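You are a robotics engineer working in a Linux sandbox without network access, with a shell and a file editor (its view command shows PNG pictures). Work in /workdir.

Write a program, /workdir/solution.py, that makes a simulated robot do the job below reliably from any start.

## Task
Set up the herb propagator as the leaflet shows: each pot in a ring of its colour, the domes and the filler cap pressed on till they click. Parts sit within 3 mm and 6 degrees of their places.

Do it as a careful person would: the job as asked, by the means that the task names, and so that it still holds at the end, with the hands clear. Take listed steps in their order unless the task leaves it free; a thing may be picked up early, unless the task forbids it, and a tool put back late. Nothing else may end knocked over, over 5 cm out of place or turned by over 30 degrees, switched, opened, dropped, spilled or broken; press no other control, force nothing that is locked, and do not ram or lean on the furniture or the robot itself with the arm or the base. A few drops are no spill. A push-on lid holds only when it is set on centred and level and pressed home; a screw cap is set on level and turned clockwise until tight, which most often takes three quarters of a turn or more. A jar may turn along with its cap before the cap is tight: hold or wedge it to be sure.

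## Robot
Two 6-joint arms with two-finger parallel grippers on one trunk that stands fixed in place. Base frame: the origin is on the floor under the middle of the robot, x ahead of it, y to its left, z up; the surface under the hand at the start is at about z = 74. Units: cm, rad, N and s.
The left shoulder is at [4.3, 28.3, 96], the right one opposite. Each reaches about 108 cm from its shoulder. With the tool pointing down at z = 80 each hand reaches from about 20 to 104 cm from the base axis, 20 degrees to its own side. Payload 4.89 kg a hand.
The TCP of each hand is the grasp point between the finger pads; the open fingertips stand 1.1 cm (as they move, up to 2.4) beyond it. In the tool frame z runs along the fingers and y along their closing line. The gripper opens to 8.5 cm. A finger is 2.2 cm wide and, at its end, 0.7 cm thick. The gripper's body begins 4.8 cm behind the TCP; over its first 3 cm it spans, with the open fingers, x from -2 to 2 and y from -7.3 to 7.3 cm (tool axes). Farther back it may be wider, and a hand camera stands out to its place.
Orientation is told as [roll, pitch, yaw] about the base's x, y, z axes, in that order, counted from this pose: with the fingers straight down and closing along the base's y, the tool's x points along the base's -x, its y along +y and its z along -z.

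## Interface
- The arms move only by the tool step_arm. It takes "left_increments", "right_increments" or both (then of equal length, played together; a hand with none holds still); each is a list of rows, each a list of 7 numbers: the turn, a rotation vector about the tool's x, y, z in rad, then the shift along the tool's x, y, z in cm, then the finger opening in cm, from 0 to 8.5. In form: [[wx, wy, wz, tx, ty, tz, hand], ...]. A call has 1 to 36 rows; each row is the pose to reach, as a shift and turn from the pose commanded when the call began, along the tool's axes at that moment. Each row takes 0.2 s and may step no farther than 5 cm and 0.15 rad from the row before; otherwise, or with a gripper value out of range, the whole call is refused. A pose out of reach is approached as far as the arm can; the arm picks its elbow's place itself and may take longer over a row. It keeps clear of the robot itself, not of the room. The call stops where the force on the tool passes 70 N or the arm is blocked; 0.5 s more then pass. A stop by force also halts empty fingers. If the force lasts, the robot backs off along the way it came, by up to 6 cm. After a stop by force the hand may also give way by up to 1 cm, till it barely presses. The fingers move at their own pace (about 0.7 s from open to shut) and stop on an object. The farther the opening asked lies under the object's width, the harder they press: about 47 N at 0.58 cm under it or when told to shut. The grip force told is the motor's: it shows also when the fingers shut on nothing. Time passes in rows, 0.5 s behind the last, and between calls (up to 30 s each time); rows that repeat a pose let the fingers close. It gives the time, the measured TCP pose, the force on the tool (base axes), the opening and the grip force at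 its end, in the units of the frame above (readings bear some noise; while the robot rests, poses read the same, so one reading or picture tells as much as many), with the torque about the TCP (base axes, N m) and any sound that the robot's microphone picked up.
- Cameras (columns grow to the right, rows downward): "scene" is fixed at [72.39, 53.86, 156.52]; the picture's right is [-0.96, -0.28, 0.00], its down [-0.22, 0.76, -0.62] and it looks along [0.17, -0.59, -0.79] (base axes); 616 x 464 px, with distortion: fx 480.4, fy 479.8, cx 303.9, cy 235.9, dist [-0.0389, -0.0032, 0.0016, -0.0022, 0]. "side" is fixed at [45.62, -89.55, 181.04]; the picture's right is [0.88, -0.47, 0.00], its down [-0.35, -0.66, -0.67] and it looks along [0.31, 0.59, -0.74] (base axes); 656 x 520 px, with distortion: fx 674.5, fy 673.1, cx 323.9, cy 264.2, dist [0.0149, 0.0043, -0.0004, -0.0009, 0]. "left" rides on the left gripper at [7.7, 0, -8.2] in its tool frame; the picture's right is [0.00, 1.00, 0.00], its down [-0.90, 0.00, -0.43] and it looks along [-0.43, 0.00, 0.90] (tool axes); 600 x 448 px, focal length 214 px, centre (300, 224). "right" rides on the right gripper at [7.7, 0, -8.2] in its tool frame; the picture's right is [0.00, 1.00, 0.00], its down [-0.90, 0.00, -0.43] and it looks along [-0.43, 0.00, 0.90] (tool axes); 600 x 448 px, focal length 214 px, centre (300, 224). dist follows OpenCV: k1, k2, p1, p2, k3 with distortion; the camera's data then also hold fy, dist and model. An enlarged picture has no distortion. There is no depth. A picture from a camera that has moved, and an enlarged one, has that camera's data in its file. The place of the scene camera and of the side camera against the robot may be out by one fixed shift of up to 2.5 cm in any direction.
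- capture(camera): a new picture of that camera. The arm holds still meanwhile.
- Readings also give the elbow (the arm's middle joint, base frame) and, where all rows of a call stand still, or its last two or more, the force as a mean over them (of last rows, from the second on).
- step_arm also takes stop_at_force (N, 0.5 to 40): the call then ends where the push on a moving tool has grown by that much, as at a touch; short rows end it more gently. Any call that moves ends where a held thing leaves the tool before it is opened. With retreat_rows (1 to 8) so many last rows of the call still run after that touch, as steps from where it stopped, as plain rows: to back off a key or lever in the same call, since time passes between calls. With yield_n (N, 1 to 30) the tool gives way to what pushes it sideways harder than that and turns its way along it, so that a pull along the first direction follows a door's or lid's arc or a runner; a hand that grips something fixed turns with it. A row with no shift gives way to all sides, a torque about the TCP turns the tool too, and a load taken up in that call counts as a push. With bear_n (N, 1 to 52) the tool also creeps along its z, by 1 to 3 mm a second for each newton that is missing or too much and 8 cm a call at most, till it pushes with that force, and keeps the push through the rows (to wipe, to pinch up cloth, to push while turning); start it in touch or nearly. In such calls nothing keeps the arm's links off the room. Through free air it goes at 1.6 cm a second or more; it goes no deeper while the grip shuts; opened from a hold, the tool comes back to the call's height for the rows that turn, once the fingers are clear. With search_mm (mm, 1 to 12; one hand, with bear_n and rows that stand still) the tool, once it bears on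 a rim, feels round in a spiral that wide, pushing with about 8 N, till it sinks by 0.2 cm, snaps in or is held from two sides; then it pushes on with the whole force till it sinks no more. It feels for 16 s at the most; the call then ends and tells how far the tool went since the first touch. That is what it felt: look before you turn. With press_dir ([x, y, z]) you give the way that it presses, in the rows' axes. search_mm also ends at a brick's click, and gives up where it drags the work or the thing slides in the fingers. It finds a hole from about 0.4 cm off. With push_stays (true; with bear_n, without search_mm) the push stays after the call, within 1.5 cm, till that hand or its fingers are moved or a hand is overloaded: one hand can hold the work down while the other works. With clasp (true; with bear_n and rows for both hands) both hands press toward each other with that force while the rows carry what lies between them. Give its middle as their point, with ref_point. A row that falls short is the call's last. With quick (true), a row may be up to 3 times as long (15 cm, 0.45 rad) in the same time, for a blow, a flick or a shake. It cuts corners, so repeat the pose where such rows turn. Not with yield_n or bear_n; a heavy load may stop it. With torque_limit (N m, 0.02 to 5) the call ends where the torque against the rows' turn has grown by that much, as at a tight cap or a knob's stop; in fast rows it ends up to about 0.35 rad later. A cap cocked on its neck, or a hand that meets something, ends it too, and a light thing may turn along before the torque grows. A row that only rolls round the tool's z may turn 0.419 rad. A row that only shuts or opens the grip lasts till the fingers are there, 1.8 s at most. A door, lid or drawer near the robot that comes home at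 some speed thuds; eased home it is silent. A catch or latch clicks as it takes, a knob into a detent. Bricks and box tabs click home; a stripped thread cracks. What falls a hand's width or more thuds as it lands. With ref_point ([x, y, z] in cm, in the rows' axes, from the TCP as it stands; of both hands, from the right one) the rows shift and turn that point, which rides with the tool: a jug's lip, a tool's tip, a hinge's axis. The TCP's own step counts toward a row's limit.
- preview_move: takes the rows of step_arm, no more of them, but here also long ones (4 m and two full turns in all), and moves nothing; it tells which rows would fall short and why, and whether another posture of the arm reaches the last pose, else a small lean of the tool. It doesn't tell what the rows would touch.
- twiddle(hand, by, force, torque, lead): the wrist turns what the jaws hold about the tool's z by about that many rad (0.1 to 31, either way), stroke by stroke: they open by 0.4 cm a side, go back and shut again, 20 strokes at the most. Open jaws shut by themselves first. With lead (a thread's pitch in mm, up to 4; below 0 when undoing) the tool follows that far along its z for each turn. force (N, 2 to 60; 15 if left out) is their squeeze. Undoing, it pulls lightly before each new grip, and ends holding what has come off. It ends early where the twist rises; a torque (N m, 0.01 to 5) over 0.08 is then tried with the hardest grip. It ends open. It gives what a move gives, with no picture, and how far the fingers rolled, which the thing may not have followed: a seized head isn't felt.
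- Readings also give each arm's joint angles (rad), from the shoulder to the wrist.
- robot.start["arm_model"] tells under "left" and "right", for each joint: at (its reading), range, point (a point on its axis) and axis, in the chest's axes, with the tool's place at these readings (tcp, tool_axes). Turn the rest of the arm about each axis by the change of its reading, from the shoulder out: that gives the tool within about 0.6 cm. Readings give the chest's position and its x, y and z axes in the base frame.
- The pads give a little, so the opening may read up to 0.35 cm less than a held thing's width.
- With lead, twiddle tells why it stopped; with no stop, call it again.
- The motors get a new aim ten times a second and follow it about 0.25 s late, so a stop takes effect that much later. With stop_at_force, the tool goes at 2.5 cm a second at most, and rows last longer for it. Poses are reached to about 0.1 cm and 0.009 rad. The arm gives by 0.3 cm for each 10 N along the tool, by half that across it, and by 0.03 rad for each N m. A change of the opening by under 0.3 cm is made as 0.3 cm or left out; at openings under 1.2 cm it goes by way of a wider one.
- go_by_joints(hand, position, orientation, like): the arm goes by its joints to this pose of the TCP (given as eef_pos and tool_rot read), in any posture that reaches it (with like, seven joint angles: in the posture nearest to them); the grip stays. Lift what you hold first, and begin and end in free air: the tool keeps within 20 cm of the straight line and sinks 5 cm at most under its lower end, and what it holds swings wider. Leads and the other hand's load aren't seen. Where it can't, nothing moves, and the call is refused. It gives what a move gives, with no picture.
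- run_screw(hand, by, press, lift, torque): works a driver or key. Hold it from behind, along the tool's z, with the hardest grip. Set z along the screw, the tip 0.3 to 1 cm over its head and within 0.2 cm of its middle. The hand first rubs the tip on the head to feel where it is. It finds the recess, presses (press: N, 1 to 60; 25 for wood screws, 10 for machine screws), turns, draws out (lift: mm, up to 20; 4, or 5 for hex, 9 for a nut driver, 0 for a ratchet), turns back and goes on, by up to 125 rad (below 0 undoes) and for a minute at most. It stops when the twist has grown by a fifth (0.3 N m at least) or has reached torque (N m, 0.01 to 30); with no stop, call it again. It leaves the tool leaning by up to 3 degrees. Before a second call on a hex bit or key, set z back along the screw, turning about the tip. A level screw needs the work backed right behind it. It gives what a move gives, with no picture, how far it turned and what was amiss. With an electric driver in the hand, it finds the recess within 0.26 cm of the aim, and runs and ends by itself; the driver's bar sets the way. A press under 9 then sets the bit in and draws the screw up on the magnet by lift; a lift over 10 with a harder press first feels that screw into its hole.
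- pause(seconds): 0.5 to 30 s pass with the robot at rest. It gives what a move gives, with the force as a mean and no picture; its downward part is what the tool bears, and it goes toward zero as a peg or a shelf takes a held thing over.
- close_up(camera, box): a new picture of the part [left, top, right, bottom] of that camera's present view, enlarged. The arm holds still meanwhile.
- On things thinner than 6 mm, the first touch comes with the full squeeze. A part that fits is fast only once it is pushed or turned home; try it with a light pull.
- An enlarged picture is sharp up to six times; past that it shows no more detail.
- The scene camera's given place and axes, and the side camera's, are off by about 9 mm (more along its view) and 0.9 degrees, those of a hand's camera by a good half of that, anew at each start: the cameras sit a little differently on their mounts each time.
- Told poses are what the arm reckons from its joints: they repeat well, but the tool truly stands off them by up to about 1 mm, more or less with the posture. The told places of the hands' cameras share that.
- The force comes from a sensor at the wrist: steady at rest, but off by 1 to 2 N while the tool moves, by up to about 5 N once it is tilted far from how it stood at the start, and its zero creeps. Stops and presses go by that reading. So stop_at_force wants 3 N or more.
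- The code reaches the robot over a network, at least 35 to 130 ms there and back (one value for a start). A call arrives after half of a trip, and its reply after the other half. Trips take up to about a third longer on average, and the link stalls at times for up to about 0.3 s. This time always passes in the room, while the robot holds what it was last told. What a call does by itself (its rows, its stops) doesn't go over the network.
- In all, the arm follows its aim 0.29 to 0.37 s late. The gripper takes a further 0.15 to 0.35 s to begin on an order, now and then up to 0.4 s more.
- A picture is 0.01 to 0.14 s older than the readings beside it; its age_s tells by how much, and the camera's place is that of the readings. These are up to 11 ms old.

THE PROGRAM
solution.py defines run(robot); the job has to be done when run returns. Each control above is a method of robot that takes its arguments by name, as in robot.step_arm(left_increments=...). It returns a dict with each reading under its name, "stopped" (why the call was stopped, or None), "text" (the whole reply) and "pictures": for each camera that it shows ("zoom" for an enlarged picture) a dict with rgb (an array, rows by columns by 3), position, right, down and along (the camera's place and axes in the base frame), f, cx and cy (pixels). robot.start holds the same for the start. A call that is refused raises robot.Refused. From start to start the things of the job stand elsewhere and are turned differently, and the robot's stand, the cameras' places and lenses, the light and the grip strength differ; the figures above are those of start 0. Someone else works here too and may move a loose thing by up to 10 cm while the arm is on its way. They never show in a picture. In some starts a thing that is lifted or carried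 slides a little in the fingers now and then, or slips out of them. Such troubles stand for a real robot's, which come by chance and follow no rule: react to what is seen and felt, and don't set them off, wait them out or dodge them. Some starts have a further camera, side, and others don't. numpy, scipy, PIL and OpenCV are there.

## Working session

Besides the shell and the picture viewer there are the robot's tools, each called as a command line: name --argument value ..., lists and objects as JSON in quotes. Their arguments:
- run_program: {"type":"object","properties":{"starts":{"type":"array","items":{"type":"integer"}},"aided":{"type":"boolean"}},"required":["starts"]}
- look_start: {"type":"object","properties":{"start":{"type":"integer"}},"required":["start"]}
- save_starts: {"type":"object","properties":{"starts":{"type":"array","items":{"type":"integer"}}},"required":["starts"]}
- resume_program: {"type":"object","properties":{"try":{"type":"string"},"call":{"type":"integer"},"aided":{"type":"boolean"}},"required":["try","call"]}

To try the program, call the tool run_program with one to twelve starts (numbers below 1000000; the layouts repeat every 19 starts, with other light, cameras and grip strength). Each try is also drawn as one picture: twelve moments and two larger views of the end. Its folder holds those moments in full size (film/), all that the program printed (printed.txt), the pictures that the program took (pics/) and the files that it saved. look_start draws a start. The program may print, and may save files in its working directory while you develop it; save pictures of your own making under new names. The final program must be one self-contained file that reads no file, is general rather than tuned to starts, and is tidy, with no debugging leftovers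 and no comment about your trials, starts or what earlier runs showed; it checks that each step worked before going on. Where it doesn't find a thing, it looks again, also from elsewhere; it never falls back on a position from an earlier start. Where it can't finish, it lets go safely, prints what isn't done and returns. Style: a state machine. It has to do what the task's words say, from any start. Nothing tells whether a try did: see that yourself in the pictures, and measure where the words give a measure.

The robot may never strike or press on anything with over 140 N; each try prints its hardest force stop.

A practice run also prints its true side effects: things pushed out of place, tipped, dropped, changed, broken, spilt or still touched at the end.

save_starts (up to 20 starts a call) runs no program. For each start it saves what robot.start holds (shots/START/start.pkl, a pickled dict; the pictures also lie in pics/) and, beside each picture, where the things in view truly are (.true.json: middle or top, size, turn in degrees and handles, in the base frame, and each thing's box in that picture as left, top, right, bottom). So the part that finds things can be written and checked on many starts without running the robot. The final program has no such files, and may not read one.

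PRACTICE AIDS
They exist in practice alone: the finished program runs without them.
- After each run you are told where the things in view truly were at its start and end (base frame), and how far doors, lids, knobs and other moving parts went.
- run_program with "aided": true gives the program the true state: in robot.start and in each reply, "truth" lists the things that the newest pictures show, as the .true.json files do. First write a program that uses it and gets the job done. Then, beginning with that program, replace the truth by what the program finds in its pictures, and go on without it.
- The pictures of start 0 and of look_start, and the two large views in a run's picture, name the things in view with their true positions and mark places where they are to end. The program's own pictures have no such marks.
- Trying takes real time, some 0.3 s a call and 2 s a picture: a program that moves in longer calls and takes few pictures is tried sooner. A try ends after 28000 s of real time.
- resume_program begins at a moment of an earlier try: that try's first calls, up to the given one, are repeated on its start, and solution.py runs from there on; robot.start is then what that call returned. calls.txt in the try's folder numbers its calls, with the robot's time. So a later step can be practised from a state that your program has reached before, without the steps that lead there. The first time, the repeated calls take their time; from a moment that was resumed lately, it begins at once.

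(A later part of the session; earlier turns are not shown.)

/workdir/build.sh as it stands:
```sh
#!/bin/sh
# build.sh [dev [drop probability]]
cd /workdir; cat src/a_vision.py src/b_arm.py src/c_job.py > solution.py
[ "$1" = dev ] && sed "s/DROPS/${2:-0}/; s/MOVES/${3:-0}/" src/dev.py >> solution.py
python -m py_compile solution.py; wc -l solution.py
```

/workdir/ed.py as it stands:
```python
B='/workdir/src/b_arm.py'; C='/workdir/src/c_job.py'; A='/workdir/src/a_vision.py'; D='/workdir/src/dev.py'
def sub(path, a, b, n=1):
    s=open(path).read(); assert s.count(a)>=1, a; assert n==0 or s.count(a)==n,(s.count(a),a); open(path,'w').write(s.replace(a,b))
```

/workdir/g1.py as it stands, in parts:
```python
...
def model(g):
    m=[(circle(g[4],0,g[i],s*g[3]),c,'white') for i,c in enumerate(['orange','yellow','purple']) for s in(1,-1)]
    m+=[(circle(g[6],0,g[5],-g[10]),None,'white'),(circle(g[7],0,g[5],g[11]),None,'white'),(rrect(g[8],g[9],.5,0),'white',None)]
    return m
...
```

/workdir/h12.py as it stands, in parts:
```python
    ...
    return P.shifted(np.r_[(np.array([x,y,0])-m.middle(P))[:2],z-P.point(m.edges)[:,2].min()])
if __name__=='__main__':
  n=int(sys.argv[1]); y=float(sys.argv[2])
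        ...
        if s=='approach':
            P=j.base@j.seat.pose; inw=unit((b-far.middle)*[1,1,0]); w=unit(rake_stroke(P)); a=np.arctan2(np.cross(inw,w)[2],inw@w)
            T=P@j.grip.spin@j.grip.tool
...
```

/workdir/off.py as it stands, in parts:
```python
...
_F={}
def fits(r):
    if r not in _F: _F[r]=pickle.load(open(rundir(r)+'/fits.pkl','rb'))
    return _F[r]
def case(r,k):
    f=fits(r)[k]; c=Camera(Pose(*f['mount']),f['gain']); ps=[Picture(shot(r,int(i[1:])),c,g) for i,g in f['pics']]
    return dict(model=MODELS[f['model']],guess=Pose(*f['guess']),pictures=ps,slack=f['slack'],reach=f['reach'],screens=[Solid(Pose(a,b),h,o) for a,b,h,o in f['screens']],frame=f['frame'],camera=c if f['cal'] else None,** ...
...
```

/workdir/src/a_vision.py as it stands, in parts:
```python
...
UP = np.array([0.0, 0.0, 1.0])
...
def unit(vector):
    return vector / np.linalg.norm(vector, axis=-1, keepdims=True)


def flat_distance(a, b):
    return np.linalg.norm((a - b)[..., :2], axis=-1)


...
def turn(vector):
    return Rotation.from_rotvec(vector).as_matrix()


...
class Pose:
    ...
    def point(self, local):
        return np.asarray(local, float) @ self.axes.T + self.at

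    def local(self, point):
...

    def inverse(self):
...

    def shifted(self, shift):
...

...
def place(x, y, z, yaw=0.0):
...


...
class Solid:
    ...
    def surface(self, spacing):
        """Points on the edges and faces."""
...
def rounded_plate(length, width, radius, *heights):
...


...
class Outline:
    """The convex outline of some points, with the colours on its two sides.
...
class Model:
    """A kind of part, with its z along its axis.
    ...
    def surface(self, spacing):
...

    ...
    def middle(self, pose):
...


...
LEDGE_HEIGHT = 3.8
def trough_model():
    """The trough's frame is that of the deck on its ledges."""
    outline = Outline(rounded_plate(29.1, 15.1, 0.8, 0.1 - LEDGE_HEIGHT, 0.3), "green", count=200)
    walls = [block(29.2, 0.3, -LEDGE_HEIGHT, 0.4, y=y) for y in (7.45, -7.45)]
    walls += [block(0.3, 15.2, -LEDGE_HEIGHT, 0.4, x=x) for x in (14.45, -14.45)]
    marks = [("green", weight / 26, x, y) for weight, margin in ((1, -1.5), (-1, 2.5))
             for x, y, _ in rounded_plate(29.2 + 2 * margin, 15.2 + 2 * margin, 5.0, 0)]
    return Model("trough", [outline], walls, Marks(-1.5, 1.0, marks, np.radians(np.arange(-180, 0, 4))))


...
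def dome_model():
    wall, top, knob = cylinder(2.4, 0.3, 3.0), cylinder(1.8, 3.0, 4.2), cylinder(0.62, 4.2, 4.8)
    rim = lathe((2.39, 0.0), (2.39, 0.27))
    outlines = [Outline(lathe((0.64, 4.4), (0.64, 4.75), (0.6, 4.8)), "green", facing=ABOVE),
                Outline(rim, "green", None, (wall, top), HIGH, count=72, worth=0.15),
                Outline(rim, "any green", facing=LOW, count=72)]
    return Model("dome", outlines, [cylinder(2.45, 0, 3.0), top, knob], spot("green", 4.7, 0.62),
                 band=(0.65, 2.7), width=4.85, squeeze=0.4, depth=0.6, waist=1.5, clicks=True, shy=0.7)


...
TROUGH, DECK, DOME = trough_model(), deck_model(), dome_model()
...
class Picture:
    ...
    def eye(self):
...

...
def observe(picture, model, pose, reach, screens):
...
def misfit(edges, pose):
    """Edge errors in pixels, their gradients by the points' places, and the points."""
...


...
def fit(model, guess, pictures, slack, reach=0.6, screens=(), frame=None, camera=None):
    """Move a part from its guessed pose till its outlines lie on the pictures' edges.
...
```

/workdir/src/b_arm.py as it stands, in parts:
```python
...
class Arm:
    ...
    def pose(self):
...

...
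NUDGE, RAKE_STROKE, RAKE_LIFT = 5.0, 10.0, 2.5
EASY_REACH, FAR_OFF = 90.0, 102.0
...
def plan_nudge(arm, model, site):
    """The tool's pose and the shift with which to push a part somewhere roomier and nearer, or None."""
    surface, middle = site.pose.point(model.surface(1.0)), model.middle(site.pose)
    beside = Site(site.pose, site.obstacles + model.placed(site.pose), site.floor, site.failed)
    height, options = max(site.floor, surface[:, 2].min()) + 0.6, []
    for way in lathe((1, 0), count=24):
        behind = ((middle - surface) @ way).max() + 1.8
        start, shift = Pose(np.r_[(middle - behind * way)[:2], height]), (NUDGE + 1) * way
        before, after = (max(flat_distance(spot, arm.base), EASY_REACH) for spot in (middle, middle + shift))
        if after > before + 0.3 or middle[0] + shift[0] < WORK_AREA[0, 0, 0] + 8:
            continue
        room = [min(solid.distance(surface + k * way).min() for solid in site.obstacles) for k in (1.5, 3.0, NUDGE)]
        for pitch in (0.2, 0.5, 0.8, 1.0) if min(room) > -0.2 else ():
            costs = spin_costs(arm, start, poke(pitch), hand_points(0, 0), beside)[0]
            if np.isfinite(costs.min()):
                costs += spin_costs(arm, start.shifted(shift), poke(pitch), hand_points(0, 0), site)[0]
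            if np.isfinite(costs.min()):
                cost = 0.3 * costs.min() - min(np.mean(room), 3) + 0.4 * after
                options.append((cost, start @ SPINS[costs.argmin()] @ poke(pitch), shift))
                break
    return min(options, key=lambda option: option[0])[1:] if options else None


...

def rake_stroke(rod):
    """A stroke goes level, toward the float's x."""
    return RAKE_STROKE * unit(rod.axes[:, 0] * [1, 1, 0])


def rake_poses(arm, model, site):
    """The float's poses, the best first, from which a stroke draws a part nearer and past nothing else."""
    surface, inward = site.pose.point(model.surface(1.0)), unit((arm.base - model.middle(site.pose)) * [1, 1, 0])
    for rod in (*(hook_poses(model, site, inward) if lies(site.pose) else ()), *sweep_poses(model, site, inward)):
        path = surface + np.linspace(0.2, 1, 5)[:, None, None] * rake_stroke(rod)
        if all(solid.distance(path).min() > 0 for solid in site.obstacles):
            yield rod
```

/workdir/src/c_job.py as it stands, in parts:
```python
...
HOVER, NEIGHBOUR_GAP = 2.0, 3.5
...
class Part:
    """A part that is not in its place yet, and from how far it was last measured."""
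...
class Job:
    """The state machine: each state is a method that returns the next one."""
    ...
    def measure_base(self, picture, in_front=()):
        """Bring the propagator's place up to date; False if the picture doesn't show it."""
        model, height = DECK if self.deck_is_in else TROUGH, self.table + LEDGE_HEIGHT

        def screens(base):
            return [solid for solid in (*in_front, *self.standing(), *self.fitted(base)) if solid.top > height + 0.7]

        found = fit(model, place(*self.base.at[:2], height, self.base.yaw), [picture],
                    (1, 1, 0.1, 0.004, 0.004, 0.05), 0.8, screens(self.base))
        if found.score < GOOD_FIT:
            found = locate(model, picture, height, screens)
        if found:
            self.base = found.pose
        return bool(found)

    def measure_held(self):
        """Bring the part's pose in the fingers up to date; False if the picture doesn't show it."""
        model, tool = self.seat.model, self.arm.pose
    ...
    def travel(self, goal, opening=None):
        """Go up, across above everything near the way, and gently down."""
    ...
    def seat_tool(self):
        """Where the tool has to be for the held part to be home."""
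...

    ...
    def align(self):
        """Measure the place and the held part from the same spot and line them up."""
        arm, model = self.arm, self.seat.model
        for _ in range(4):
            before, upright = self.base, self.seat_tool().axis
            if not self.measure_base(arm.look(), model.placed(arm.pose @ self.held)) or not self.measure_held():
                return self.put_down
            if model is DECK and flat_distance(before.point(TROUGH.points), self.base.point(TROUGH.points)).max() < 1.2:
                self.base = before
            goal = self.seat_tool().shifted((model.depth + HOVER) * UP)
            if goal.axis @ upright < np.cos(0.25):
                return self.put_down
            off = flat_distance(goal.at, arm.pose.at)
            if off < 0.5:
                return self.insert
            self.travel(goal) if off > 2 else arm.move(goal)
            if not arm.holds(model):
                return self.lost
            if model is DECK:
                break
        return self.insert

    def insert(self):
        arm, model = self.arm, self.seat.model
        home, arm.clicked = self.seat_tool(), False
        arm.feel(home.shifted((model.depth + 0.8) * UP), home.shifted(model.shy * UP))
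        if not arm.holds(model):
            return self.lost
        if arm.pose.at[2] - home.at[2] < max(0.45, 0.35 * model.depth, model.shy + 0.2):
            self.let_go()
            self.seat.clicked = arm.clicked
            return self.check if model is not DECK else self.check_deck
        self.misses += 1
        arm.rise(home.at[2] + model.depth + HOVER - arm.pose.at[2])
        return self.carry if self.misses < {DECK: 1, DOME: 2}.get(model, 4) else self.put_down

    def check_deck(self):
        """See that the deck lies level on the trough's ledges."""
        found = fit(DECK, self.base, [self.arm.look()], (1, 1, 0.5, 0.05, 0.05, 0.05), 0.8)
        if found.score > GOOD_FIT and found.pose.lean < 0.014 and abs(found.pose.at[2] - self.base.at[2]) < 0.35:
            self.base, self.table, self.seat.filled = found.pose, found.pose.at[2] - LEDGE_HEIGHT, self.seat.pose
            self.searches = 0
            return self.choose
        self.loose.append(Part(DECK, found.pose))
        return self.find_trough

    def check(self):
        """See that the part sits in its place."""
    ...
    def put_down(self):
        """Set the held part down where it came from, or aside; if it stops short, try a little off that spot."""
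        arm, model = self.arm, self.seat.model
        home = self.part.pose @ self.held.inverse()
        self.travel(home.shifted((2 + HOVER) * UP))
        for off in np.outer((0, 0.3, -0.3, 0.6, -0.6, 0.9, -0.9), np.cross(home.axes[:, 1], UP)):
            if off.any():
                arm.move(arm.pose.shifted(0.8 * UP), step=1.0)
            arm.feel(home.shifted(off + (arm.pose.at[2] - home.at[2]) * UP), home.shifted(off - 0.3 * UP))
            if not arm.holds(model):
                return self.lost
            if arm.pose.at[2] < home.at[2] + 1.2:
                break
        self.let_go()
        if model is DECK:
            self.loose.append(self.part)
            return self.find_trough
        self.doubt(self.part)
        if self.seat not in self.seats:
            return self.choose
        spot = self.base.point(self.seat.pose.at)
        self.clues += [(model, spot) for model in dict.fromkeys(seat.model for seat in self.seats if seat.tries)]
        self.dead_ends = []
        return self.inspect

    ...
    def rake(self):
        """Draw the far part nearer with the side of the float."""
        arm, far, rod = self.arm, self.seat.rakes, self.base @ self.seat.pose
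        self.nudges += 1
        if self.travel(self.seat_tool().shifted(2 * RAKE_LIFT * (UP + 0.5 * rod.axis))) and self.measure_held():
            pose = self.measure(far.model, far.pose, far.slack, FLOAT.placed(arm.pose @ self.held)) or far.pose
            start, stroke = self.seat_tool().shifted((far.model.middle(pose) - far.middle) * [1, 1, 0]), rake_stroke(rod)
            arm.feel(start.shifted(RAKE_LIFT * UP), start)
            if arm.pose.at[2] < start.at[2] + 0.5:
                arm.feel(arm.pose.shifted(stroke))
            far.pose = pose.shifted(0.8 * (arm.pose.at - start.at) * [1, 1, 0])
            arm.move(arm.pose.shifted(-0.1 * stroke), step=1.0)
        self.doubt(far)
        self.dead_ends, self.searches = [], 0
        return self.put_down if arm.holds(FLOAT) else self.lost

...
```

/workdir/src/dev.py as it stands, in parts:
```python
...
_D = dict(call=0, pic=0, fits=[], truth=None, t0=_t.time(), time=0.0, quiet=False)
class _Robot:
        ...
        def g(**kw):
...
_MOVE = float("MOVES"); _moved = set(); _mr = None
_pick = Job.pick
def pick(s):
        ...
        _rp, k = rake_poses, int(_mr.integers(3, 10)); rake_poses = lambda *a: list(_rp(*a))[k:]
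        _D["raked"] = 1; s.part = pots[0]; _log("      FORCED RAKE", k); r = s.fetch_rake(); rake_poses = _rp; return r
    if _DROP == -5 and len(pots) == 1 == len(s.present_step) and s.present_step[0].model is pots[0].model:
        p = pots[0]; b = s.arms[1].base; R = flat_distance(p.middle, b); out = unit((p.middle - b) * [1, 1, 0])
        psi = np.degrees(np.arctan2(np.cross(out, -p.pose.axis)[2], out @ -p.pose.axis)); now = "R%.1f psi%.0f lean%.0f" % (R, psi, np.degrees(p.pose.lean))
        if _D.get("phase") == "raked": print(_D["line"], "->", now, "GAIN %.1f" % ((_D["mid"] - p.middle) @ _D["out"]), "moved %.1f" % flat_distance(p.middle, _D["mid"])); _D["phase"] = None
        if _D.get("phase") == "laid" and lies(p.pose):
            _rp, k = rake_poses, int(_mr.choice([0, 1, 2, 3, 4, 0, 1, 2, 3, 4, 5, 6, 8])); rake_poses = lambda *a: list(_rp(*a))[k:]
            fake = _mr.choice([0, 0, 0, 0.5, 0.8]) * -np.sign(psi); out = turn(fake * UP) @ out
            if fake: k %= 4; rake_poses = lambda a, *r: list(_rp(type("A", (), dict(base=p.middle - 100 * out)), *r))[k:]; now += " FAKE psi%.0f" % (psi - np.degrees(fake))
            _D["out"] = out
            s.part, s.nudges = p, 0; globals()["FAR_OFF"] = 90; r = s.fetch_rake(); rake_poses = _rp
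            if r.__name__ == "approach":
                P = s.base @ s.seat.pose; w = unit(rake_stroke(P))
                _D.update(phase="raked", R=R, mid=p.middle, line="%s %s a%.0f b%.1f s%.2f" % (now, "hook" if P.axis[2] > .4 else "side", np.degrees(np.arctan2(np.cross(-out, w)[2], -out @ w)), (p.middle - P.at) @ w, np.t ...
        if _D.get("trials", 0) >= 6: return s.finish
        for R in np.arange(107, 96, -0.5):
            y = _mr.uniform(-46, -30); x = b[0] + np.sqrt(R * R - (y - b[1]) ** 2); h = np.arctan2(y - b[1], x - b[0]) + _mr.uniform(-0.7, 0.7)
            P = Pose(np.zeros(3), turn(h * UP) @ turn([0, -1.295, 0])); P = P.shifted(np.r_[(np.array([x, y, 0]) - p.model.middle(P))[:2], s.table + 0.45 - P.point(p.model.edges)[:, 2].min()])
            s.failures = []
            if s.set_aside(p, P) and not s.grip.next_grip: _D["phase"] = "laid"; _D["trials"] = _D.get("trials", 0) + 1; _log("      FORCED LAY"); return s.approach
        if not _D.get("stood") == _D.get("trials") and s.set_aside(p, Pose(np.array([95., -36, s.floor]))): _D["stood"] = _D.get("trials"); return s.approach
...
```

```bash
cd /workdir && cat > /tmp/q.py <<'E'
exec(open('/workdir/off.py').read())
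for r in ('37_13','36_1'):
    F=fits(r); ks=[k for k,f in enumerate(F) if f['model']=='trough' and len(f['pics'])==2]; k=ks[0]; c=case(r,k); res=fit(**c); t=[x for x in F[k]['truth'] if 'trough' in x['name']][0]
    print(r,t['centre'],res.pose.at,c['pictures'][0].eye.at)
    for P in (place(t['centre'][0],t['centre'][1],res.pose.at[2],res.pose.yaw),res.pose):
      for reach in (.5,.12):
        s=''
        for pic in c['pictures']:
            e=observe(pic,TROUGH,P,reach,c['screens']); err,g,w=misfit(e,P); cm=err/np.linalg.norm(g[:,:2],axis=1); L=P.local(w); ok=e.weights>.3
            for nm,m in (('+y',L[:,0]<-14.3),('-y',L[:,0]>14.3),('far',L[:,1]>7.3),('near',L[:,1]<-7.3)): s+=' %s %5.2f'%(nm,np.median(cm[m&ok]))
            s+=' |'
        print('  ',reach,s)
E
python /tmp/q.py; grep -n "^def rounded_plate" -A12 src/a_vision.py
```

```text
37_13 [83.6, -4.0, 76.1] [83.666 -4.195 77.753] [ 84.972  -4.396 100.876]
   0.5  +y -0.00 -y -0.17 far  0.00 near  0.11 | +y  0.02 -y -0.17 far -0.03 near  0.13 |
   0.12  +y -0.01 -y -0.17 far  0.01 near  0.10 | +y  0.01 -y -0.17 far -0.05 near  0.10 |
   0.5  +y -0.17 -y  0.02 far  0.06 near  0.05 | +y  0.01 -y  0.02 far  0.03 near  0.06 |
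   0.12  +y  0.01 -y  0.02 far  0.03 near  0.05 | +y  0.03 -y  0.02 far  0.02 near  0.06 |
36_1 [83.0, -3.2, 76.1] [83.182 -3.067 77.788] [ 83.627  -3.48  101.125]
   0.5  +y -0.11 -y -0.05 far -0.10 near  0.24 | +y -0.15 -y -0.03 far -0.11 near  0.22 |
   0.12  +y -0.11 -y -0.05 far -0.09 near  0.09 | +y  0.03 -y -0.03 far -0.14 near  0.13 |
   0.5  +y  0.01 -y -0.18 far  0.07 near  0.06 | +y -0.02 -y -0.16 far  0.07 near  0.04 |
   0.12  +y  0.01 -y  0.03 far  0.01 near  0.05 | +y -0.02 -y -0.14 far  0.06 near  0.03 |
154:def rounded_plate(length, width, radius, *heights):
155-    corner = lathe(*[(radius, z) for z in heights], count=26)
156-    return corner + np.sign(corner) * [length / 2 - radius, width / 2 - radius, 0]
157-
158-
159-# ---------------------------------------------------------------- the hand
160-
161-CAMERA_SLANT = np.arcsin(0.43)
162-CAMERA_MOUNT = Pose(np.array([7.683, 0.0, -8.155]),
163-                    turn([0, -CAMERA_SLANT, 0]) @ np.array([[0.0, -1, 0], [1, 0, 0], [0, 0, 1]]))
164-PAD_HALF_WIDTH = 1.1
165-
166-
```

```bash
cd /workdir && sed -n 372,412p src/a_vision.py; cat > h13.py <<'E'
# h13.py : trough outline variants against the truth
exec(open('/workdir/off.py').read())
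C=[];seen=set()
for d in sorted(glob.glob('runs/0[123]*/fits.pkl'))[::-1]:
    r=d[5:-9].replace('start','')
    if r.split('_')[1] in seen: continue
    try:
        F=fits(r); k=[k for k,f in enumerate(F) if f['model']=='trough' and len(f['pics'])==2 and f['truth']][0]
        t=[x for x in F[k]['truth'] if 'trough' in x['name']][0]; C.append((r,case(r,k),np.array(t['centre'][:2]))); seen.add(r.split('_')[1])
    except Exception as e: pass
    _F.clear()
print(len(C))
def trial(name,outlines):
    m=Model('t',outlines,TROUGH.solids,TROUGH.marks); E=[];S=[]
    for r,c,t in C:
        f=fit(**{**c,'model':m}); E.append(f.pose.at[:2]-t); S.append(f.score)
    E=np.array(E); print('%-28s'%name,'mean',E.mean(0),'std',E.std(0),'max',np.abs(E).max(0),'score %.2f min %.2f'%(np.mean(S),min(S)),flush=True)
O=lambda L,W,z,*a:Outline(rounded_plate(L,W,0.8,0.1-LEDGE_HEIGHT,z),*a,count=200)
if __name__=='__main__':
  for col in ('green','any green'):
    for L,W,z in ((29.1,15.1,.3),(29.2,15.1,.35),(29.2,15.2,.4),(29.3,15.1,.3)): trial('%s %s'%(col,(L,W,z)),[O(L,W,z,col)])
E
python h13.py
```

```text
        "green": (145, 27, 0.24), "any green": (124, 44, 0.22), "red": (357, 13, 0.48), "glass": (205, 28, 0.12)}
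GAMMA = 2.2


def to_hsv(rgb):
    return cv2.cvtColor(np.ascontiguousarray(rgb, np.float32), cv2.COLOR_RGB2HSV)


def likeness(hsv, colour):
    """How well white-balanced pixels match a named colour, from 0 to 1."""
    hue, saturation, value = np.moveaxis(hsv, -1, 0)
    if colour == "pale":
        return ramp(saturation, 0.3, 0.15) * ramp(value, 0.35, 0.5)
    if colour == "grey":
        return ramp(saturation, 0.3, 0.15) * ramp(value, 0.25, 0.4)
    if colour == "soil":
        return ramp(value, 0.5, 0.38) * ramp(saturation, 0.68, 0.55)
    middle, spread, least = HUES[colour]
    off = np.abs((hue - middle + 180) % 360 - 180)
    return ramp(off, spread + 4, spread - 3) * ramp(saturation, least - 0.07, least + 0.07) * ramp(value, 0.07, 0.14)


def edge_likeness(inner, outer, outline):
    """How well pairs of pixels match the two sides of an outline."""
    a, b = to_hsv(inner), to_hsv(outer)
    if outline.inside == "darker":
        return ramp(a[..., 2] / (b[..., 2] + 1e-3), 0.9, 0.75) * likeness(b, outline.outside)
    if outline.inside == "lighter":
        return ramp(b[..., 2] / (a[..., 2] + 1e-3), 0.9, 0.75) * likeness(a, "pale")
    if outline.inside in ("grey", "glass"):
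        return likeness(a, outline.inside)
    beside = likeness(b, outline.outside) if outline.outside else 1 - likeness(b, outline.inside)
    return likeness(a, outline.inside) * beside


@dataclass
class Camera:
    """What has been learnt about a hand camera."""
    mount: Pose = field(default_factory=lambda: CAMERA_MOUNT)
    gain: np.ndarray = field(default_factory=lambda: np.ones(3, np.float32))
    calibrated: bool = False
31
green (29.1, 15.1, 0.3)      mean [0.067 0.017] std [0.051 0.123] max [0.174 0.237] score 0.81 min 0.61
green (29.2, 15.1, 0.35)     mean [ 0.056 -0.003] std [0.049 0.089] max [0.157 0.258] score 0.78 min 0.67
green (29.2, 15.2, 0.4)      mean [ 0.003 -0.013] std [0.051 0.092] max [0.136 0.303] score 0.72 min 0.51
green (29.3, 15.1, 0.3)      mean [ 0.071 -0.008] std [0.05  0.091] max [0.178 0.28 ] score 0.87 min 0.75
any green (29.1, 15.1, 0.3)  mean [0.061 0.023] std [0.051 0.108] max [0.171 0.229] score 0.80 min 0.61
any green (29.2, 15.1, 0.35) mean [0.054 0.003] std [0.05  0.077] max [0.158 0.164] score 0.81 min 0.72
any green (29.2, 15.2, 0.4)  mean [ 0.004 -0.005] std [0.051 0.076] max [0.13  0.161] score 0.75 min 0.50
any green (29.3, 15.1, 0.3)  mean [ 0.066 -0.002] std [0.051 0.077] max [0.175 0.161] score 0.88 min 0.76
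```

```bash
cd /workdir && cat > /tmp/q.py <<'E'
exec(open('/workdir/h13.py').read().replace("if __name__=='__main__':","if 0:"))
V=((29.3,15.2,.3),(29.3,15.15,.35),(29.4,15.2,.3),(29.4,15.25,.3),(29.3,15.2,.4),(29.35,15.15,.3),(29.5,15.3,.3))
for L,W,z in V: trial('%s'%((L,W,z),),[O(L,W,z,'any green')])
C2=[]
for r,c,t in C:
    F=fits(r); k=[k for k,f in enumerate(F) if f['model']=='trough' and f.get('state')=='align']
    if k: C2.append((r,case(r,k[0]),t))
    _F.clear()
C=C2; print('align',len(C)); trial('old',TROUGH.outlines)
for L,W,z in V: trial('%s'%((L,W,z),),[O(L,W,z,'any green')])
E
python /tmp/q.py
```

```text
31
(29.3, 15.2, 0.3)            mean [ 0.025 -0.001] std [0.05  0.076] max [0.126 0.16 ] score 0.75 min 0.61
(29.3, 15.15, 0.35)          mean [ 0.036 -0.022] std [0.051 0.078] max [0.141 0.173] score 0.73 min 0.59
(29.4, 15.2, 0.3)            mean [ 0.027 -0.048] std [0.05 0.08] max [0.132 0.204] score 0.65 min 0.47
(29.4, 15.25, 0.3)           mean [ 0.008 -0.044] std [0.05  0.079] max [0.123 0.198] score 0.65 min 0.45
(29.3, 15.2, 0.4)            mean [ 0.004 -0.064] std [0.05  0.079] max [0.133 0.217] score 0.62 min 0.46
(29.35, 15.15, 0.3)          mean [ 0.049 -0.015] std [0.05  0.077] max [0.155 0.169] score 0.78 min 0.65
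(29.5, 15.3, 0.3)            mean [-0.015 -0.111] std [0.051 0.078] max [0.162 0.271] score 0.61 min 0.45
align 31
old                          mean [-0.011  0.037] std [0.09  0.127] max [0.187 0.307] score 0.90 min 0.83
(29.3, 15.2, 0.3)            mean [-0.015  0.01 ] std [0.094 0.129] max [0.223 0.379] score 0.89 min 0.78
(29.3, 15.15, 0.35)          mean [0.002 0.007] std [0.094 0.134] max [0.223 0.41 ] score 0.88 min 0.79
(29.4, 15.2, 0.3)            mean [0.018 0.013] std [0.097 0.136] max [0.239 0.481] score 0.88 min 0.80
(29.4, 15.25, 0.3)           mean [-0.008  0.013] std [0.099 0.137] max [0.228 0.485] score 0.88 min 0.81
(29.3, 15.2, 0.4)            mean [-0.036  0.006] std [0.098 0.135] max [0.251 0.466] score 0.88 min 0.81
(29.35, 15.15, 0.3)          mean [0.028 0.011] std [0.095 0.135] max [0.249 0.43 ] score 0.88 min 0.80
(29.5, 15.3, 0.3)            mean [-0.016  0.05 ] std [0.119 0.163] max [0.382 0.515] score 0.87 min 0.72
```

```bash
cd /workdir && cat > /tmp/q.py <<'E'
exec(open('/workdir/h13.py').read().replace("if __name__=='__main__':","if 0:"))
for L,W,z in ((29.25,15.15,.3),(29.3,15.15,.3),(29.3,15.15,.25)): trial('%s'%((L,W,z),),[O(L,W,z,'any green')])
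E
python /tmp/q.py
cat > /tmp/p.py <<'E'
from ed import *
sub(A,'''Outline(rounded_plate(29.1, 15.1, 0.8, 0.1 - LEDGE_HEIGHT, 0.3), "green", count=200)''','''Outline(rounded_plate(29.25, 15.15, 0.8, 0.1 - LEDGE_HEIGHT, 0.3), "any green", count=200)''')
sub(C,'''                    self.base = found.pose
                    return self.choose
        return self.finish

    def calibrate_other''','''                    self.base = found.pose
                    return self.choose
        return self.choose if self.base else self.finish

    def calibrate_other''')
sub(C,'''        if arm.pose.at[2] - home.at[2] < max(0.45, 0.35 * model.depth, model.shy + 0.2):
''','''        if arm.pose.at[2] - home.at[2] < (1.2 if model is DECK else max(0.45, 0.35 * model.depth, model.shy + 0.2)):
''')
sub(C,'''        """See that the deck lies level on the trough's ledges."""''','''        """See that the deck lies level on the trough's ledges; if it hangs on the rim, its place is more downhill."""''')
sub(C,'''        self.loose.append(Part(DECK, found.pose))
        return self.find_trough
''','''        self.loose.append(Part(DECK, found.pose))
        self.base = self.base.shifted(0.2 * unit(found.pose.axis * [1, 1, 0]))
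        return self.choose
''')
sub(C,'''            if model is DECK and flat_distance(before.point(TROUGH.points), self.base.point(TROUGH.points)).max() < 1.2:
                self.base = before
''','''            moved = flat_distance(before.point(TROUGH.points), self.base.point(TROUGH.points)).max() > 1.2
            if model is DECK and not moved and self.seat.tries % 3:
                self.base = before
''')
# stroke only as far as needed
sub(B,'''def rake_stroke(rod):
    """A stroke goes level, toward the float's x."""
    return RAKE_STROKE * unit(rod.axes[:, 0] * [1, 1, 0])
''','''def rake_stroke(arm, rod, middle):
    """A stroke goes level, toward the float's x, and no farther than it takes to bring a part within reach."""
    way, inward = unit(rod.axes[:, 0] * [1, 1, 0]), unit((arm.base - middle) * [1, 1, 0])
    return way * np.clip((flat_distance(middle, arm.base) - FAR_OFF) / (way @ inward), NUDGE, RAKE_STROKE)
''')
sub(B,'''    surface, inward = site.pose.point(model.surface(1.0)), unit((arm.base - model.middle(site.pose)) * [1, 1, 0])
    for rod in''','''    surface, middle = site.pose.point(model.surface(1.0)), model.middle(site.pose)
    inward = unit((arm.base - middle) * [1, 1, 0])
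    for rod in''')
sub(B,"[:, None, None] * rake_stroke(rod)","[:, None, None] * rake_stroke(arm, rod, middle)")
sub(C,'''            start, stroke = self.seat_tool().shifted((far.model.middle(pose) - far.middle) * [1, 1, 0]), rake_stroke(rod)
''','''            start = self.seat_tool().shifted((far.model.middle(pose) - far.middle) * [1, 1, 0])
            stroke = rake_stroke(arm, rod, far.middle)
''')
sub(C,'''        home = self.part.pose @ self.held.inverse()
        self.travel(home.shifted((2 + HOVER) * UP))
''','''        self.travel((self.part.pose @ self.held.inverse()).shifted((2 + HOVER) * UP))
        self.measure_held()
        home = self.part.pose @ self.held.inverse()
''')
sub(D,'''w = unit(rake_stroke(P))''','''w = unit(P.axes[:, 0] * [1, 1, 0])''')
sub(D,'''globals()["FAR_OFF"] = 90;''','''globals()["FAR_OFF"] = min(R - 0.1, 101);''')
sub(D,"_mr.choice([0, 0, 0, 0.5, 0.8])","_mr.choice([0, 0.6, 0.8, 0.9])")
sub(D,'''_pick = Job.pick''','''_ft = Job.find_trough
def find_trough(s):
    r = _ft(s)
    if _DROP == -5 and not _D.get("off"): _D["off"] = 1; d = 0.42 * turn(int(1e4 * s.base.at[0]) % 8 * np.pi / 4 * UP)[:, 0]; s.base = s.base.shifted(d); print("FORCED OFFSET", d)
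    return r
Job.find_trough = find_trough
_pick = Job.pick''')
E
PYTHONPATH=. python /tmp/p.py; sed -i 's/rake_stroke(P))/P.axes[:,0]*[1,1,0])/' h12.py; ./build.sh dev -5 0
```

```text
31
(29.25, 15.15, 0.3)          mean [0.044 0.004] std [0.05  0.077] max [0.146 0.168] score 0.78 min 0.69
(29.3, 15.15, 0.3)           mean [ 0.048 -0.001] std [0.05  0.077] max [0.152 0.161] score 0.79 min 0.69
(29.3, 15.15, 0.25)          mean [0.056 0.005] std [0.05  0.078] max [0.163 0.17 ] score 0.83 min 0.75
2114 solution.py
```

run_program --starts '[1,8,13,16,18]' --aided true

```text
start 1: the program ran to its end; ended at 1028 s after 515 calls; force stops 0; side effects: none; picture: runs/038_start1/film.png
truly, at the start (base frame, cm): propagator trough middle [83.0, -3.2, 76.1], turned -90.0 degrees; gauge tube middle [83.0, 19.3, 78.2], turned -90.0 degrees; red-tipped float middle [76.0, 19.3, 79.3], turned -90.0 degrees; pot deck middle [88.5, 32.5, 75.8], turned 0.0 degrees; orange basil pot middle [102.0, -33.2, 77.1], turned -27.0 degrees; orange basil pot middle [91.3, -33.5, 77.1], turned -90.0 degrees; yellow parsley pot middle [94.2, -41.1, 77.1], turned -119.0 degrees; yellow parsley pot middle [98.9, -24.9, 77.1], turned -90.0 degrees; purple chive pot middle [107.5, -49.5, 76.7], turned 66.0 degrees; purple chive pot middle [84.6, -49.4, 76.7], turned 55.0 degrees; clear dome middle [83.7, -24.9, 76.8], turned -90.0 degrees; clear dome middle [83.7, -33.5, 76.8], turned -90.0 degrees; blue filler cap middle [90.0, 19.3, 75.6], turned -90.0 degrees; clear dome middle [83.7, -42.1, 76.8], turned -90.0 degrees; clear dome middle [76.1, -24.9, 76.8], turned -90.0 degrees; clear dome middle [76.1, -33.5, 76.8], turned -90.0 degrees
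truly, at the end (base frame, cm): propagator trough middle [83.1, -3.1, 76.1], turned -90.0 degrees; gauge tube middle [82.8, 19.3, 78.2], turned -90.0 degrees; red-tipped float middle [75.8, 19.3, 79.4], turned -86.0 degrees; pot deck middle [83.2, -3.1, 78.8], turned -90.0 degrees; orange basil pot middle [79.5, 7.3, 77.5], turned 3.0 degrees; orange basil pot middle [86.7, 7.3, 77.5], turned 15.0 degrees; yellow parsley pot middle [86.8, -0.2, 77.5], turned -93.0 degrees; yellow parsley pot middle [79.5, -0.3, 77.5], turned 25.0 degrees; purple chive pot middle [112.0, -29.7, 76.2], turned -76.0 degrees; purple chive pot middle [86.7, -7.8, 77.5], turned -16.0 degrees; clear dome middle [83.7, -24.9, 76.8], turned -90.0 degrees; clear dome middle [83.7, -33.5, 76.8], turned -90.0 degrees; blue filler cap middle [79.7, -14.9, 78.2], turned 151.0 degrees; clear dome middle [83.7, -42.1, 76.8], turned -90.0 degrees; clear dome middle [76.1, -24.9, 76.8], turned -90.0 degrees; clear dome middle [76.1, -33.5, 76.8], turned -90.0 degrees
FORCED OFFSET [0.3 0.3 0. ]
R107.0 psi-31 lean74 FAKE psi-65 hook a0 b3.0 s0.70 -> R102.6 psi5 lean74 GAIN 6.1 moved 6.2
R107.0 psi22 lean74 FAKE psi56 hook a-0 b4.0 s0.90 -> R104.6 psi-16 lean74 GAIN 5.0 moved 5.8
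R106.5 psi29 lean74 FAKE psi75 hook a0 b3.0 s0.90 -> R104.4 psi-18 lean74 GAIN 7.0 moved 7.8
R107.0 psi-3 lean74 hook a-3 b3.0 s0.70 -> R102.1 psi-6 lean74 GAIN 4.9 moved 4.9
R107.0 psi-18 lean74 hook a-18 b2.3 s0.70 -> R102.9 psi-14 lean74 GAIN 4.0 moved 4.1
R107.0 psi6 lean74 FAKE psi58 hook a0 b4.0 s0.90 -> R106.2 psi-46 lean74 GAIN 5.4 moved 6.1
Not done: purple pot in the front purple ring; dome on the pot in the back orange ring; dome on the pot in the front orange ring; dome on the pot in the back yellow ring; dome on the pot in the front yellow ring; dome on the pot in the back purple ring; dome on the pot in the front purple ring; gauge tube in LEVEL; float in the gauge tube
approach:21 grasp:20 carry:20 align:8 insert:8 check:6 press:1 check_others:1 search:1 put_down:12 examine:18 rake:6 drops 0 moves 0 sim 1028 real 1049 calls 515

start 8: the program ran to its end; ended at 1058 s after 527 calls; force stops 0; side effects: none; picture: runs/038_start8/film.png
truly, at the start (base frame, cm): propagator trough middle [85.0, -3.0, 76.1], turned -90.0 degrees; gauge tube middle [83.0, 19.3, 78.2], turned -90.0 degrees; red-tipped float middle [76.0, 19.3, 79.3], turned -90.0 degrees; pot deck middle [88.5, 32.5, 75.8], turned 0.0 degrees; orange basil pot middle [97.5, -29.3, 77.1], turned 133.0 degrees; orange basil pot middle [90.2, -35.5, 77.1], turned -91.0 degrees; yellow parsley pot middle [91.8, -42.2, 77.1], turned -99.0 degrees; yellow parsley pot middle [110.2, -30.8, 76.7], turned -82.0 degrees; purple chive pot middle [100.9, -46.9, 77.1], turned 89.0 degrees; purple chive pot middle [90.4, -26.9, 77.1], turned -91.0 degrees; clear dome middle [82.8, -26.7, 76.8], turned -91.0 degrees; clear dome middle [82.6, -35.3, 76.8], turned -91.0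 degrees; blue filler cap middle [90.0, 19.3, 75.6], turned -90.0 degrees; clear dome middle [82.4, -43.9, 76.8], turned -91.0 degrees; clear dome middle [75.2, -26.5, 76.8], turned -91.0 degrees; clear dome middle [75.0, -35.1, 76.8], turned -91.0 degrees
truly, at the end (base frame, cm): propagator trough middle [84.9, -3.0, 76.1], turned -90.0 degrees; gauge tube middle [83.1, 19.5, 78.2], turned -90.0 degrees; red-tipped float middle [77.8, 13.5, 75.4], turned -176.0 degrees; pot deck middle [84.9, -3.1, 78.8], turned -90.0 degrees; orange basil pot middle [81.3, 7.3, 77.5], turned 158.0 degrees; orange basil pot middle [88.5, 7.4, 77.5], turned -122.0 degrees; yellow parsley pot middle [88.5, -0.2, 77.5], turned -69.0 degrees; yellow parsley pot middle [110.0, -50.0, 76.4], turned 109.0 degrees; purple chive pot middle [81.4, -7.9, 77.5], turned 113.0 degrees; purple chive pot middle [88.6, -7.9, 77.5], turned -37.0 degrees; clear dome middle [82.8, -26.7, 76.8], turned -91.0 degrees; clear dome middle [82.6, -35.3, 76.8], turned -91.0 degrees; blue filler cap middle [81.4, -14.9, 78.2], turned 155.0 degrees; clear dome middle [82.4, -43.9, 76.8], turned -91.0 degrees; clear dome middle [75.2, -26.5, 76.8], turned -91.0 degrees; clear dome middle [75.0, -35.1, 76.8], turned -91.0 degrees
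FORCED OFFSET [-0.42  0.    0.  ]
R107.1 psi0 lean75 FAKE psi35 hook a35 b3.0 s0.90 -> R101.3 psi-0 lean75 GAIN 4.7 moved 5.8
R107.1 psi-19 lean75 hook a-19 b1.9 s0.55 -> R103.0 psi-17 lean75 GAIN 4.1 moved 4.3
R107.0 psi6 lean75 FAKE psi51 hook a51 b3.0 s0.90 -> R101.2 psi11 lean75 GAIN 3.6 moved 5.8
R107.2 psi17 lean75 hook a17 b1.9 s0.55 -> R105.0 psi18 lean75 GAIN 2.2 moved 2.3
R106.6 psi26 lean75 FAKE psi72 hook a0 b2.3 s0.70 -> R103.1 psi-12 lean75 GAIN 7.1 moved 7.3
R107.3 psi-21 lean75 FAKE psi-72 hook a-0 b3.0 s0.70 -> R103.8 psi24 lean90 GAIN 7.5 moved 7.6
Not done: yellow pot in the front yellow ring; dome on the pot in the back orange ring; dome on the pot in the front orange ring; dome on the pot in the back yellow ring; dome on the pot in the front yellow ring; dome on the pot in the back purple ring; dome on the pot in the front purple ring; gauge tube in LEVEL; float in the gauge tube
approach:21 grasp:20 carry:20 align:8 insert:8 check:6 press:1 check_others:1 search:1 put_down:12 examine:18 rake:6 drops 0 moves 0 sim 1058 real 1086 calls 527

start 13: the program ran to its end; ended at 664 s after 358 calls; force stops 0; side effects: none; picture: runs/038_start13/film.png
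truly, at the start (base frame, cm): propagator trough middle [83.6, -4.0, 76.1], turned -89.0 degrees; gauge tube middle [83.0, 19.3, 78.2], turned -90.0 degrees; red-tipped float middle [76.0, 19.3, 79.3], turned -90.0 degrees; pot deck middle [88.5, 32.5, 75.8], turned 0.0 degrees; orange basil pot middle [108.9, -38.6, 76.7], turned -8.0 degrees; orange basil pot middle [90.4, -34.4, 77.1], turned -88.0 degrees; yellow parsley pot middle [90.6, -41.4, 77.1], turned 161.0 degrees; yellow parsley pot middle [99.6, -28.5, 77.1], turned 57.0 degrees; purple chive pot middle [99.0, -39.1, 77.1], turned -25.0 degrees; purple chive pot middle [90.2, -25.8, 77.1], turned -88.0 degrees; clear dome middle [82.6, -26.1, 76.8], turned -88.0 degrees; clear dome middle [82.8, -34.7, 76.8], turned -88.0 degrees; blue filler cap middle [90.0, 19.3, 75.6], turned -90.0 degrees; clear dome middle [83.1, -43.3, 76.8], turned -88.0 degrees; clear dome middle [75.0, -26.3, 76.8], turned -88.0 degrees; clear dome middle [75.2, -34.9, 76.8], turned -88.0 degrees
truly, at the end (base frame, cm): propagator trough middle [83.6, -4.2, 76.1], turned -89.0 degrees; gauge tube middle [83.2, 19.4, 78.2], turned -90.0 degrees; red-tipped float middle [74.0, 21.2, 74.9], turned 176.0 degrees; pot deck middle [83.6, -4.2, 78.8], turned -89.0 degrees; orange basil pot middle [113.9, -36.6, 76.2], turned -172.0 degrees; orange basil pot middle [87.0, 6.2, 77.5], turned -52.0 degrees; yellow parsley pot middle [87.1, -1.4, 77.5], turned 152.0 degrees; yellow parsley pot middle [79.9, -1.5, 77.5], turned 54.0 degrees; purple chive pot middle [80.1, -9.1, 77.5], turned 6.0 degrees; purple chive pot middle [87.2, -9.0, 77.5], turned -168.0 degrees; clear dome middle [82.6, -26.1, 76.8], turned -88.0 degrees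; clear dome middle [82.8, -34.7, 76.8], turned -88.0 degrees; blue filler cap middle [80.2, -16.1, 78.2], turned 150.0 degrees; clear dome middle [83.1, -43.3, 76.8], turned -88.0 degrees; clear dome middle [75.0, -26.3, 76.8], turned -88.0 degrees; clear dome middle [75.2, -34.9, 76.8], turned -88.0 degrees
FORCED OFFSET [-0.3 -0.3  0. ]
R108.2 psi45 lean74 hook a45 b2.3 s0.70 -> R102.3 psi49 lean90 GAIN 6.1 moved 8.3
no lay
Not done: orange pot in the front orange ring; dome on the pot in the back orange ring; dome on the pot in the front orange ring; dome on the pot in the back yellow ring; dome on the pot in the front yellow ring; dome on the pot in the back purple ring; dome on the pot in the front purple ring; gauge tube in LEVEL; float in the gauge tube
approach:17 grasp:16 carry:16 align:10 insert:10 check:6 press:1 check_others:1 search:1 put_down:6 examine:7 rake:1 drops 0 moves 0 sim 664 real 666 calls 358

start 16: the program ran to its end; ended at 1140 s after 542 calls; force stops 0; side effects: none; picture: runs/038_start16/film.png
truly, at the start (base frame, cm): propagator trough middle [85.0, -3.0, 76.1], turned -90.0 degrees; gauge tube middle [83.0, 19.3, 78.2], turned -90.0 degrees; red-tipped float middle [76.0, 19.3, 79.3], turned -90.0 degrees; pot deck middle [88.5, 32.5, 75.8], turned 0.0 degrees; orange basil pot middle [85.5, -48.9, 76.7], turned -96.0 degrees; orange basil pot middle [91.3, -33.5, 77.1], turned -90.0 degrees; yellow parsley pot middle [91.3, -42.1, 77.1], turned -90.0 degrees; yellow parsley pot middle [109.2, -32.5, 76.7], turned -135.0 degrees; purple chive pot middle [101.3, -44.9, 77.1], turned -162.0 degrees; purple chive pot middle [91.3, -24.9, 77.1], turned -90.0 degrees; clear dome middle [83.7, -24.9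, 76.8], turned -90.0 degrees; clear dome middle [83.7, -33.5, 76.8], turned -90.0 degrees; blue filler cap middle [90.0, 19.3, 75.6], turned -90.0 degrees; clear dome middle [83.7, -42.1, 76.8], turned -90.0 degrees; clear dome middle [76.1, -24.9, 76.8], turned -90.0 degrees; clear dome middle [76.1, -33.5, 76.8], turned -90.0 degrees
truly, at the end (base frame, cm): propagator trough middle [85.1, -3.1, 76.1], turned -90.0 degrees; gauge tube middle [83.0, 19.5, 78.2], turned -90.0 degrees; red-tipped float middle [76.0, 19.6, 79.4], turned -95.0 degrees; pot deck middle [85.0, -3.1, 78.8], turned -89.0 degrees; orange basil pot middle [88.5, 7.4, 77.5], turned -91.0 degrees; orange basil pot middle [81.3, 7.3, 77.5], turned -65.0 degrees; yellow parsley pot middle [88.6, -0.2, 77.5], turned -65.0 degrees; yellow parsley pot middle [111.8, -36.8, 76.2], turned -48.0 degrees; purple chive pot middle [81.5, -7.9, 77.5], turned -132.0 degrees; purple chive pot middle [88.7, -7.8, 77.5], turned -44.0 degrees; clear dome middle [83.7, -24.9, 76.8], turned -90.0 degrees; clear dome middle [83.7, -33.5, 76.8], turned -90.0 degrees; blue filler cap middle [81.6, -15.0, 78.2], turned -75.0 degrees; clear dome middle [83.7, -42.1, 76.8], turned -90.0 degrees; clear dome middle [76.1, -24.9, 76.8], turned -90.0 degrees; clear dome middle [76.1, -33.5, 76.8], turned -90.0 degrees
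FORCED OFFSET [0.42 0.   0.  ]
R106.4 psi-10 lean74 FAKE psi-56 hook a-0 b4.0 s0.90 -> R101.6 psi16 lean75 GAIN 7.1 moved 7.1
R107.1 psi-0 lean74 FAKE psi-35 hook a-35 b4.0 s0.90 -> R101.9 psi3 lean75 GAIN 4.4 moved 5.2
R106.7 psi-13 lean74 FAKE psi-59 hook a-0 b3.0 s0.70 -> R103.0 psi26 lean75 GAIN 6.5 moved 6.6
R106.9 psi-13 lean74 FAKE psi-59 hook a0 b3.0 s0.70 -> R104.4 psi17 lean90 GAIN 4.3 moved 4.4
R107.1 psi21 lean74 hook a21 b4.0 s0.90 -> R102.1 psi25 lean75 GAIN 5.0 moved 5.5
R107.5 psi-34 lean74 FAKE psi-80 hook a-0 b4.0 s0.90 -> R105.4 psi29 lean75 GAIN 6.3 moved 6.9
Not done: yellow pot in the front yellow ring; dome on the pot in the back orange ring; dome on the pot in the front orange ring; dome on the pot in the back yellow ring; dome on the pot in the front yellow ring; dome on the pot in the back purple ring; dome on the pot in the front purple ring; gauge tube in LEVEL; float in the gauge tube
approach:22 grasp:21 carry:21 align:9 insert:9 check:6 press:1 check_others:1 search:1 put_down:12 examine:18 rake:6 drops 0 moves 0 sim 1140 real 1164 calls 542

start 18: the program ran to its end; ended at 1094 s after 541 calls; force stops 0; side effects: none; picture: runs/038_start18/film.png
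truly, at the start (base frame, cm): propagator trough middle [85.0, 2.0, 76.1], turned -90.0 degrees; gauge tube middle [82.4, 25.3, 78.2], turned -87.0 degrees; red-tipped float middle [75.4, 24.9, 79.3], turned -87.0 degrees; pot deck middle [87.1, 38.8, 75.8], turned 3.0 degrees; orange basil pot middle [111.5, -33.1, 76.7], turned -64.0 degrees; orange basil pot middle [91.3, -28.5, 77.1], turned -90.0 degrees; yellow parsley pot middle [92.3, -39.9, 77.1], turned 122.0 degrees; yellow parsley pot middle [100.5, -38.6, 77.1], turned -85.0 degrees; purple chive pot middle [99.6, -31.4, 77.1], turned -115.0 degrees; purple chive pot middle [91.3, -19.9, 77.1], turned -90.0 degrees; clear dome middle [83.7, -19.9, 76.8], turned -90.0 degrees; clear dome middle [83.7, -28.5, 76.8], turned -90.0 degrees; blue filler cap middle [89.4, 25.7, 75.6], turned -87.0 degrees; clear dome middle [83.7, -37.1, 76.8], turned -90.0 degrees; clear dome middle [76.1, -19.9, 76.8], turned -90.0 degrees; clear dome middle [76.1, -28.5, 76.8], turned -90.0 degrees
truly, at the end (base frame, cm): propagator trough middle [85.0, 2.0, 76.1], turned -90.0 degrees; gauge tube middle [82.5, 25.3, 78.2], turned -86.0 degrees; red-tipped float middle [75.6, 24.9, 79.3], turned -87.0 degrees; pot deck middle [85.1, 2.1, 78.8], turned -90.0 degrees; orange basil pot middle [107.8, -31.6, 76.2], turned 65.0 degrees; orange basil pot middle [88.6, 12.6, 77.5], turned -59.0 degrees; yellow parsley pot middle [88.7, 5.0, 77.5], turned 143.0 degrees; yellow parsley pot middle [81.5, 4.9, 77.5], turned -84.0 degrees; purple chive pot middle [81.5, -2.7, 77.5], turned -95.0 degrees; purple chive pot middle [88.7, -2.6, 77.5], turned -129.0 degrees; clear dome middle [83.7, -19.9, 76.8], turned -90.0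 degrees; clear dome middle [83.7, -28.5, 76.8], turned -90.0 degrees; blue filler cap middle [81.5, -9.7, 78.2], turned -81.0 degrees; clear dome middle [83.7, -37.1, 76.8], turned -90.0 degrees; clear dome middle [76.1, -19.9, 76.8], turned -90.0 degrees; clear dome middle [76.1, -28.5, 76.8], turned -90.0 degrees
FORCED OFFSET [-0.3  0.3  0. ]
R106.6 psi-29 lean74 FAKE psi-75 hook a0 b3.0 s0.70 -> R104.2 psi-1 lean90 GAIN 7.4 moved 8.2
R106.7 psi35 lean74 FAKE psi81 hook a0 b4.0 s0.90 -> R105.5 psi-32 lean74 GAIN 5.0 moved 5.8
R107.1 psi-18 lean74 FAKE psi-70 hook a0 b4.0 s0.90 -> R106.4 psi42 lean75 GAIN 5.9 moved 6.8
R107.7 psi29 lean74 FAKE psi75 hook a0 b4.0 s0.90 -> R105.3 psi-35 lean74 GAIN 6.5 moved 7.1
R107.1 psi-21 lean75 hook a-21 b1.9 s0.55 -> R103.3 psi-23 lean74 GAIN 3.8 moved 4.0
R107.5 psi-3 lean74 FAKE psi-37 hook a-37 b3.0 s0.90 -> R101.8 psi-10 lean74 GAIN 4.4 moved 5.7
Not done: orange pot in the front orange ring; dome on the pot in the back orange ring; dome on the pot in the front orange ring; dome on the pot in the back yellow ring; dome on the pot in the front yellow ring; dome on the pot in the back purple ring; dome on the pot in the front purple ring; gauge tube in LEVEL; float in the gauge tube
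approach:22 grasp:21 carry:21 align:9 insert:9 check:6 press:1 check_others:1 search:1 put_down:12 examine:18 rake:6 drops 0 moves 0 sim 1094 real 1144 calls 541
```

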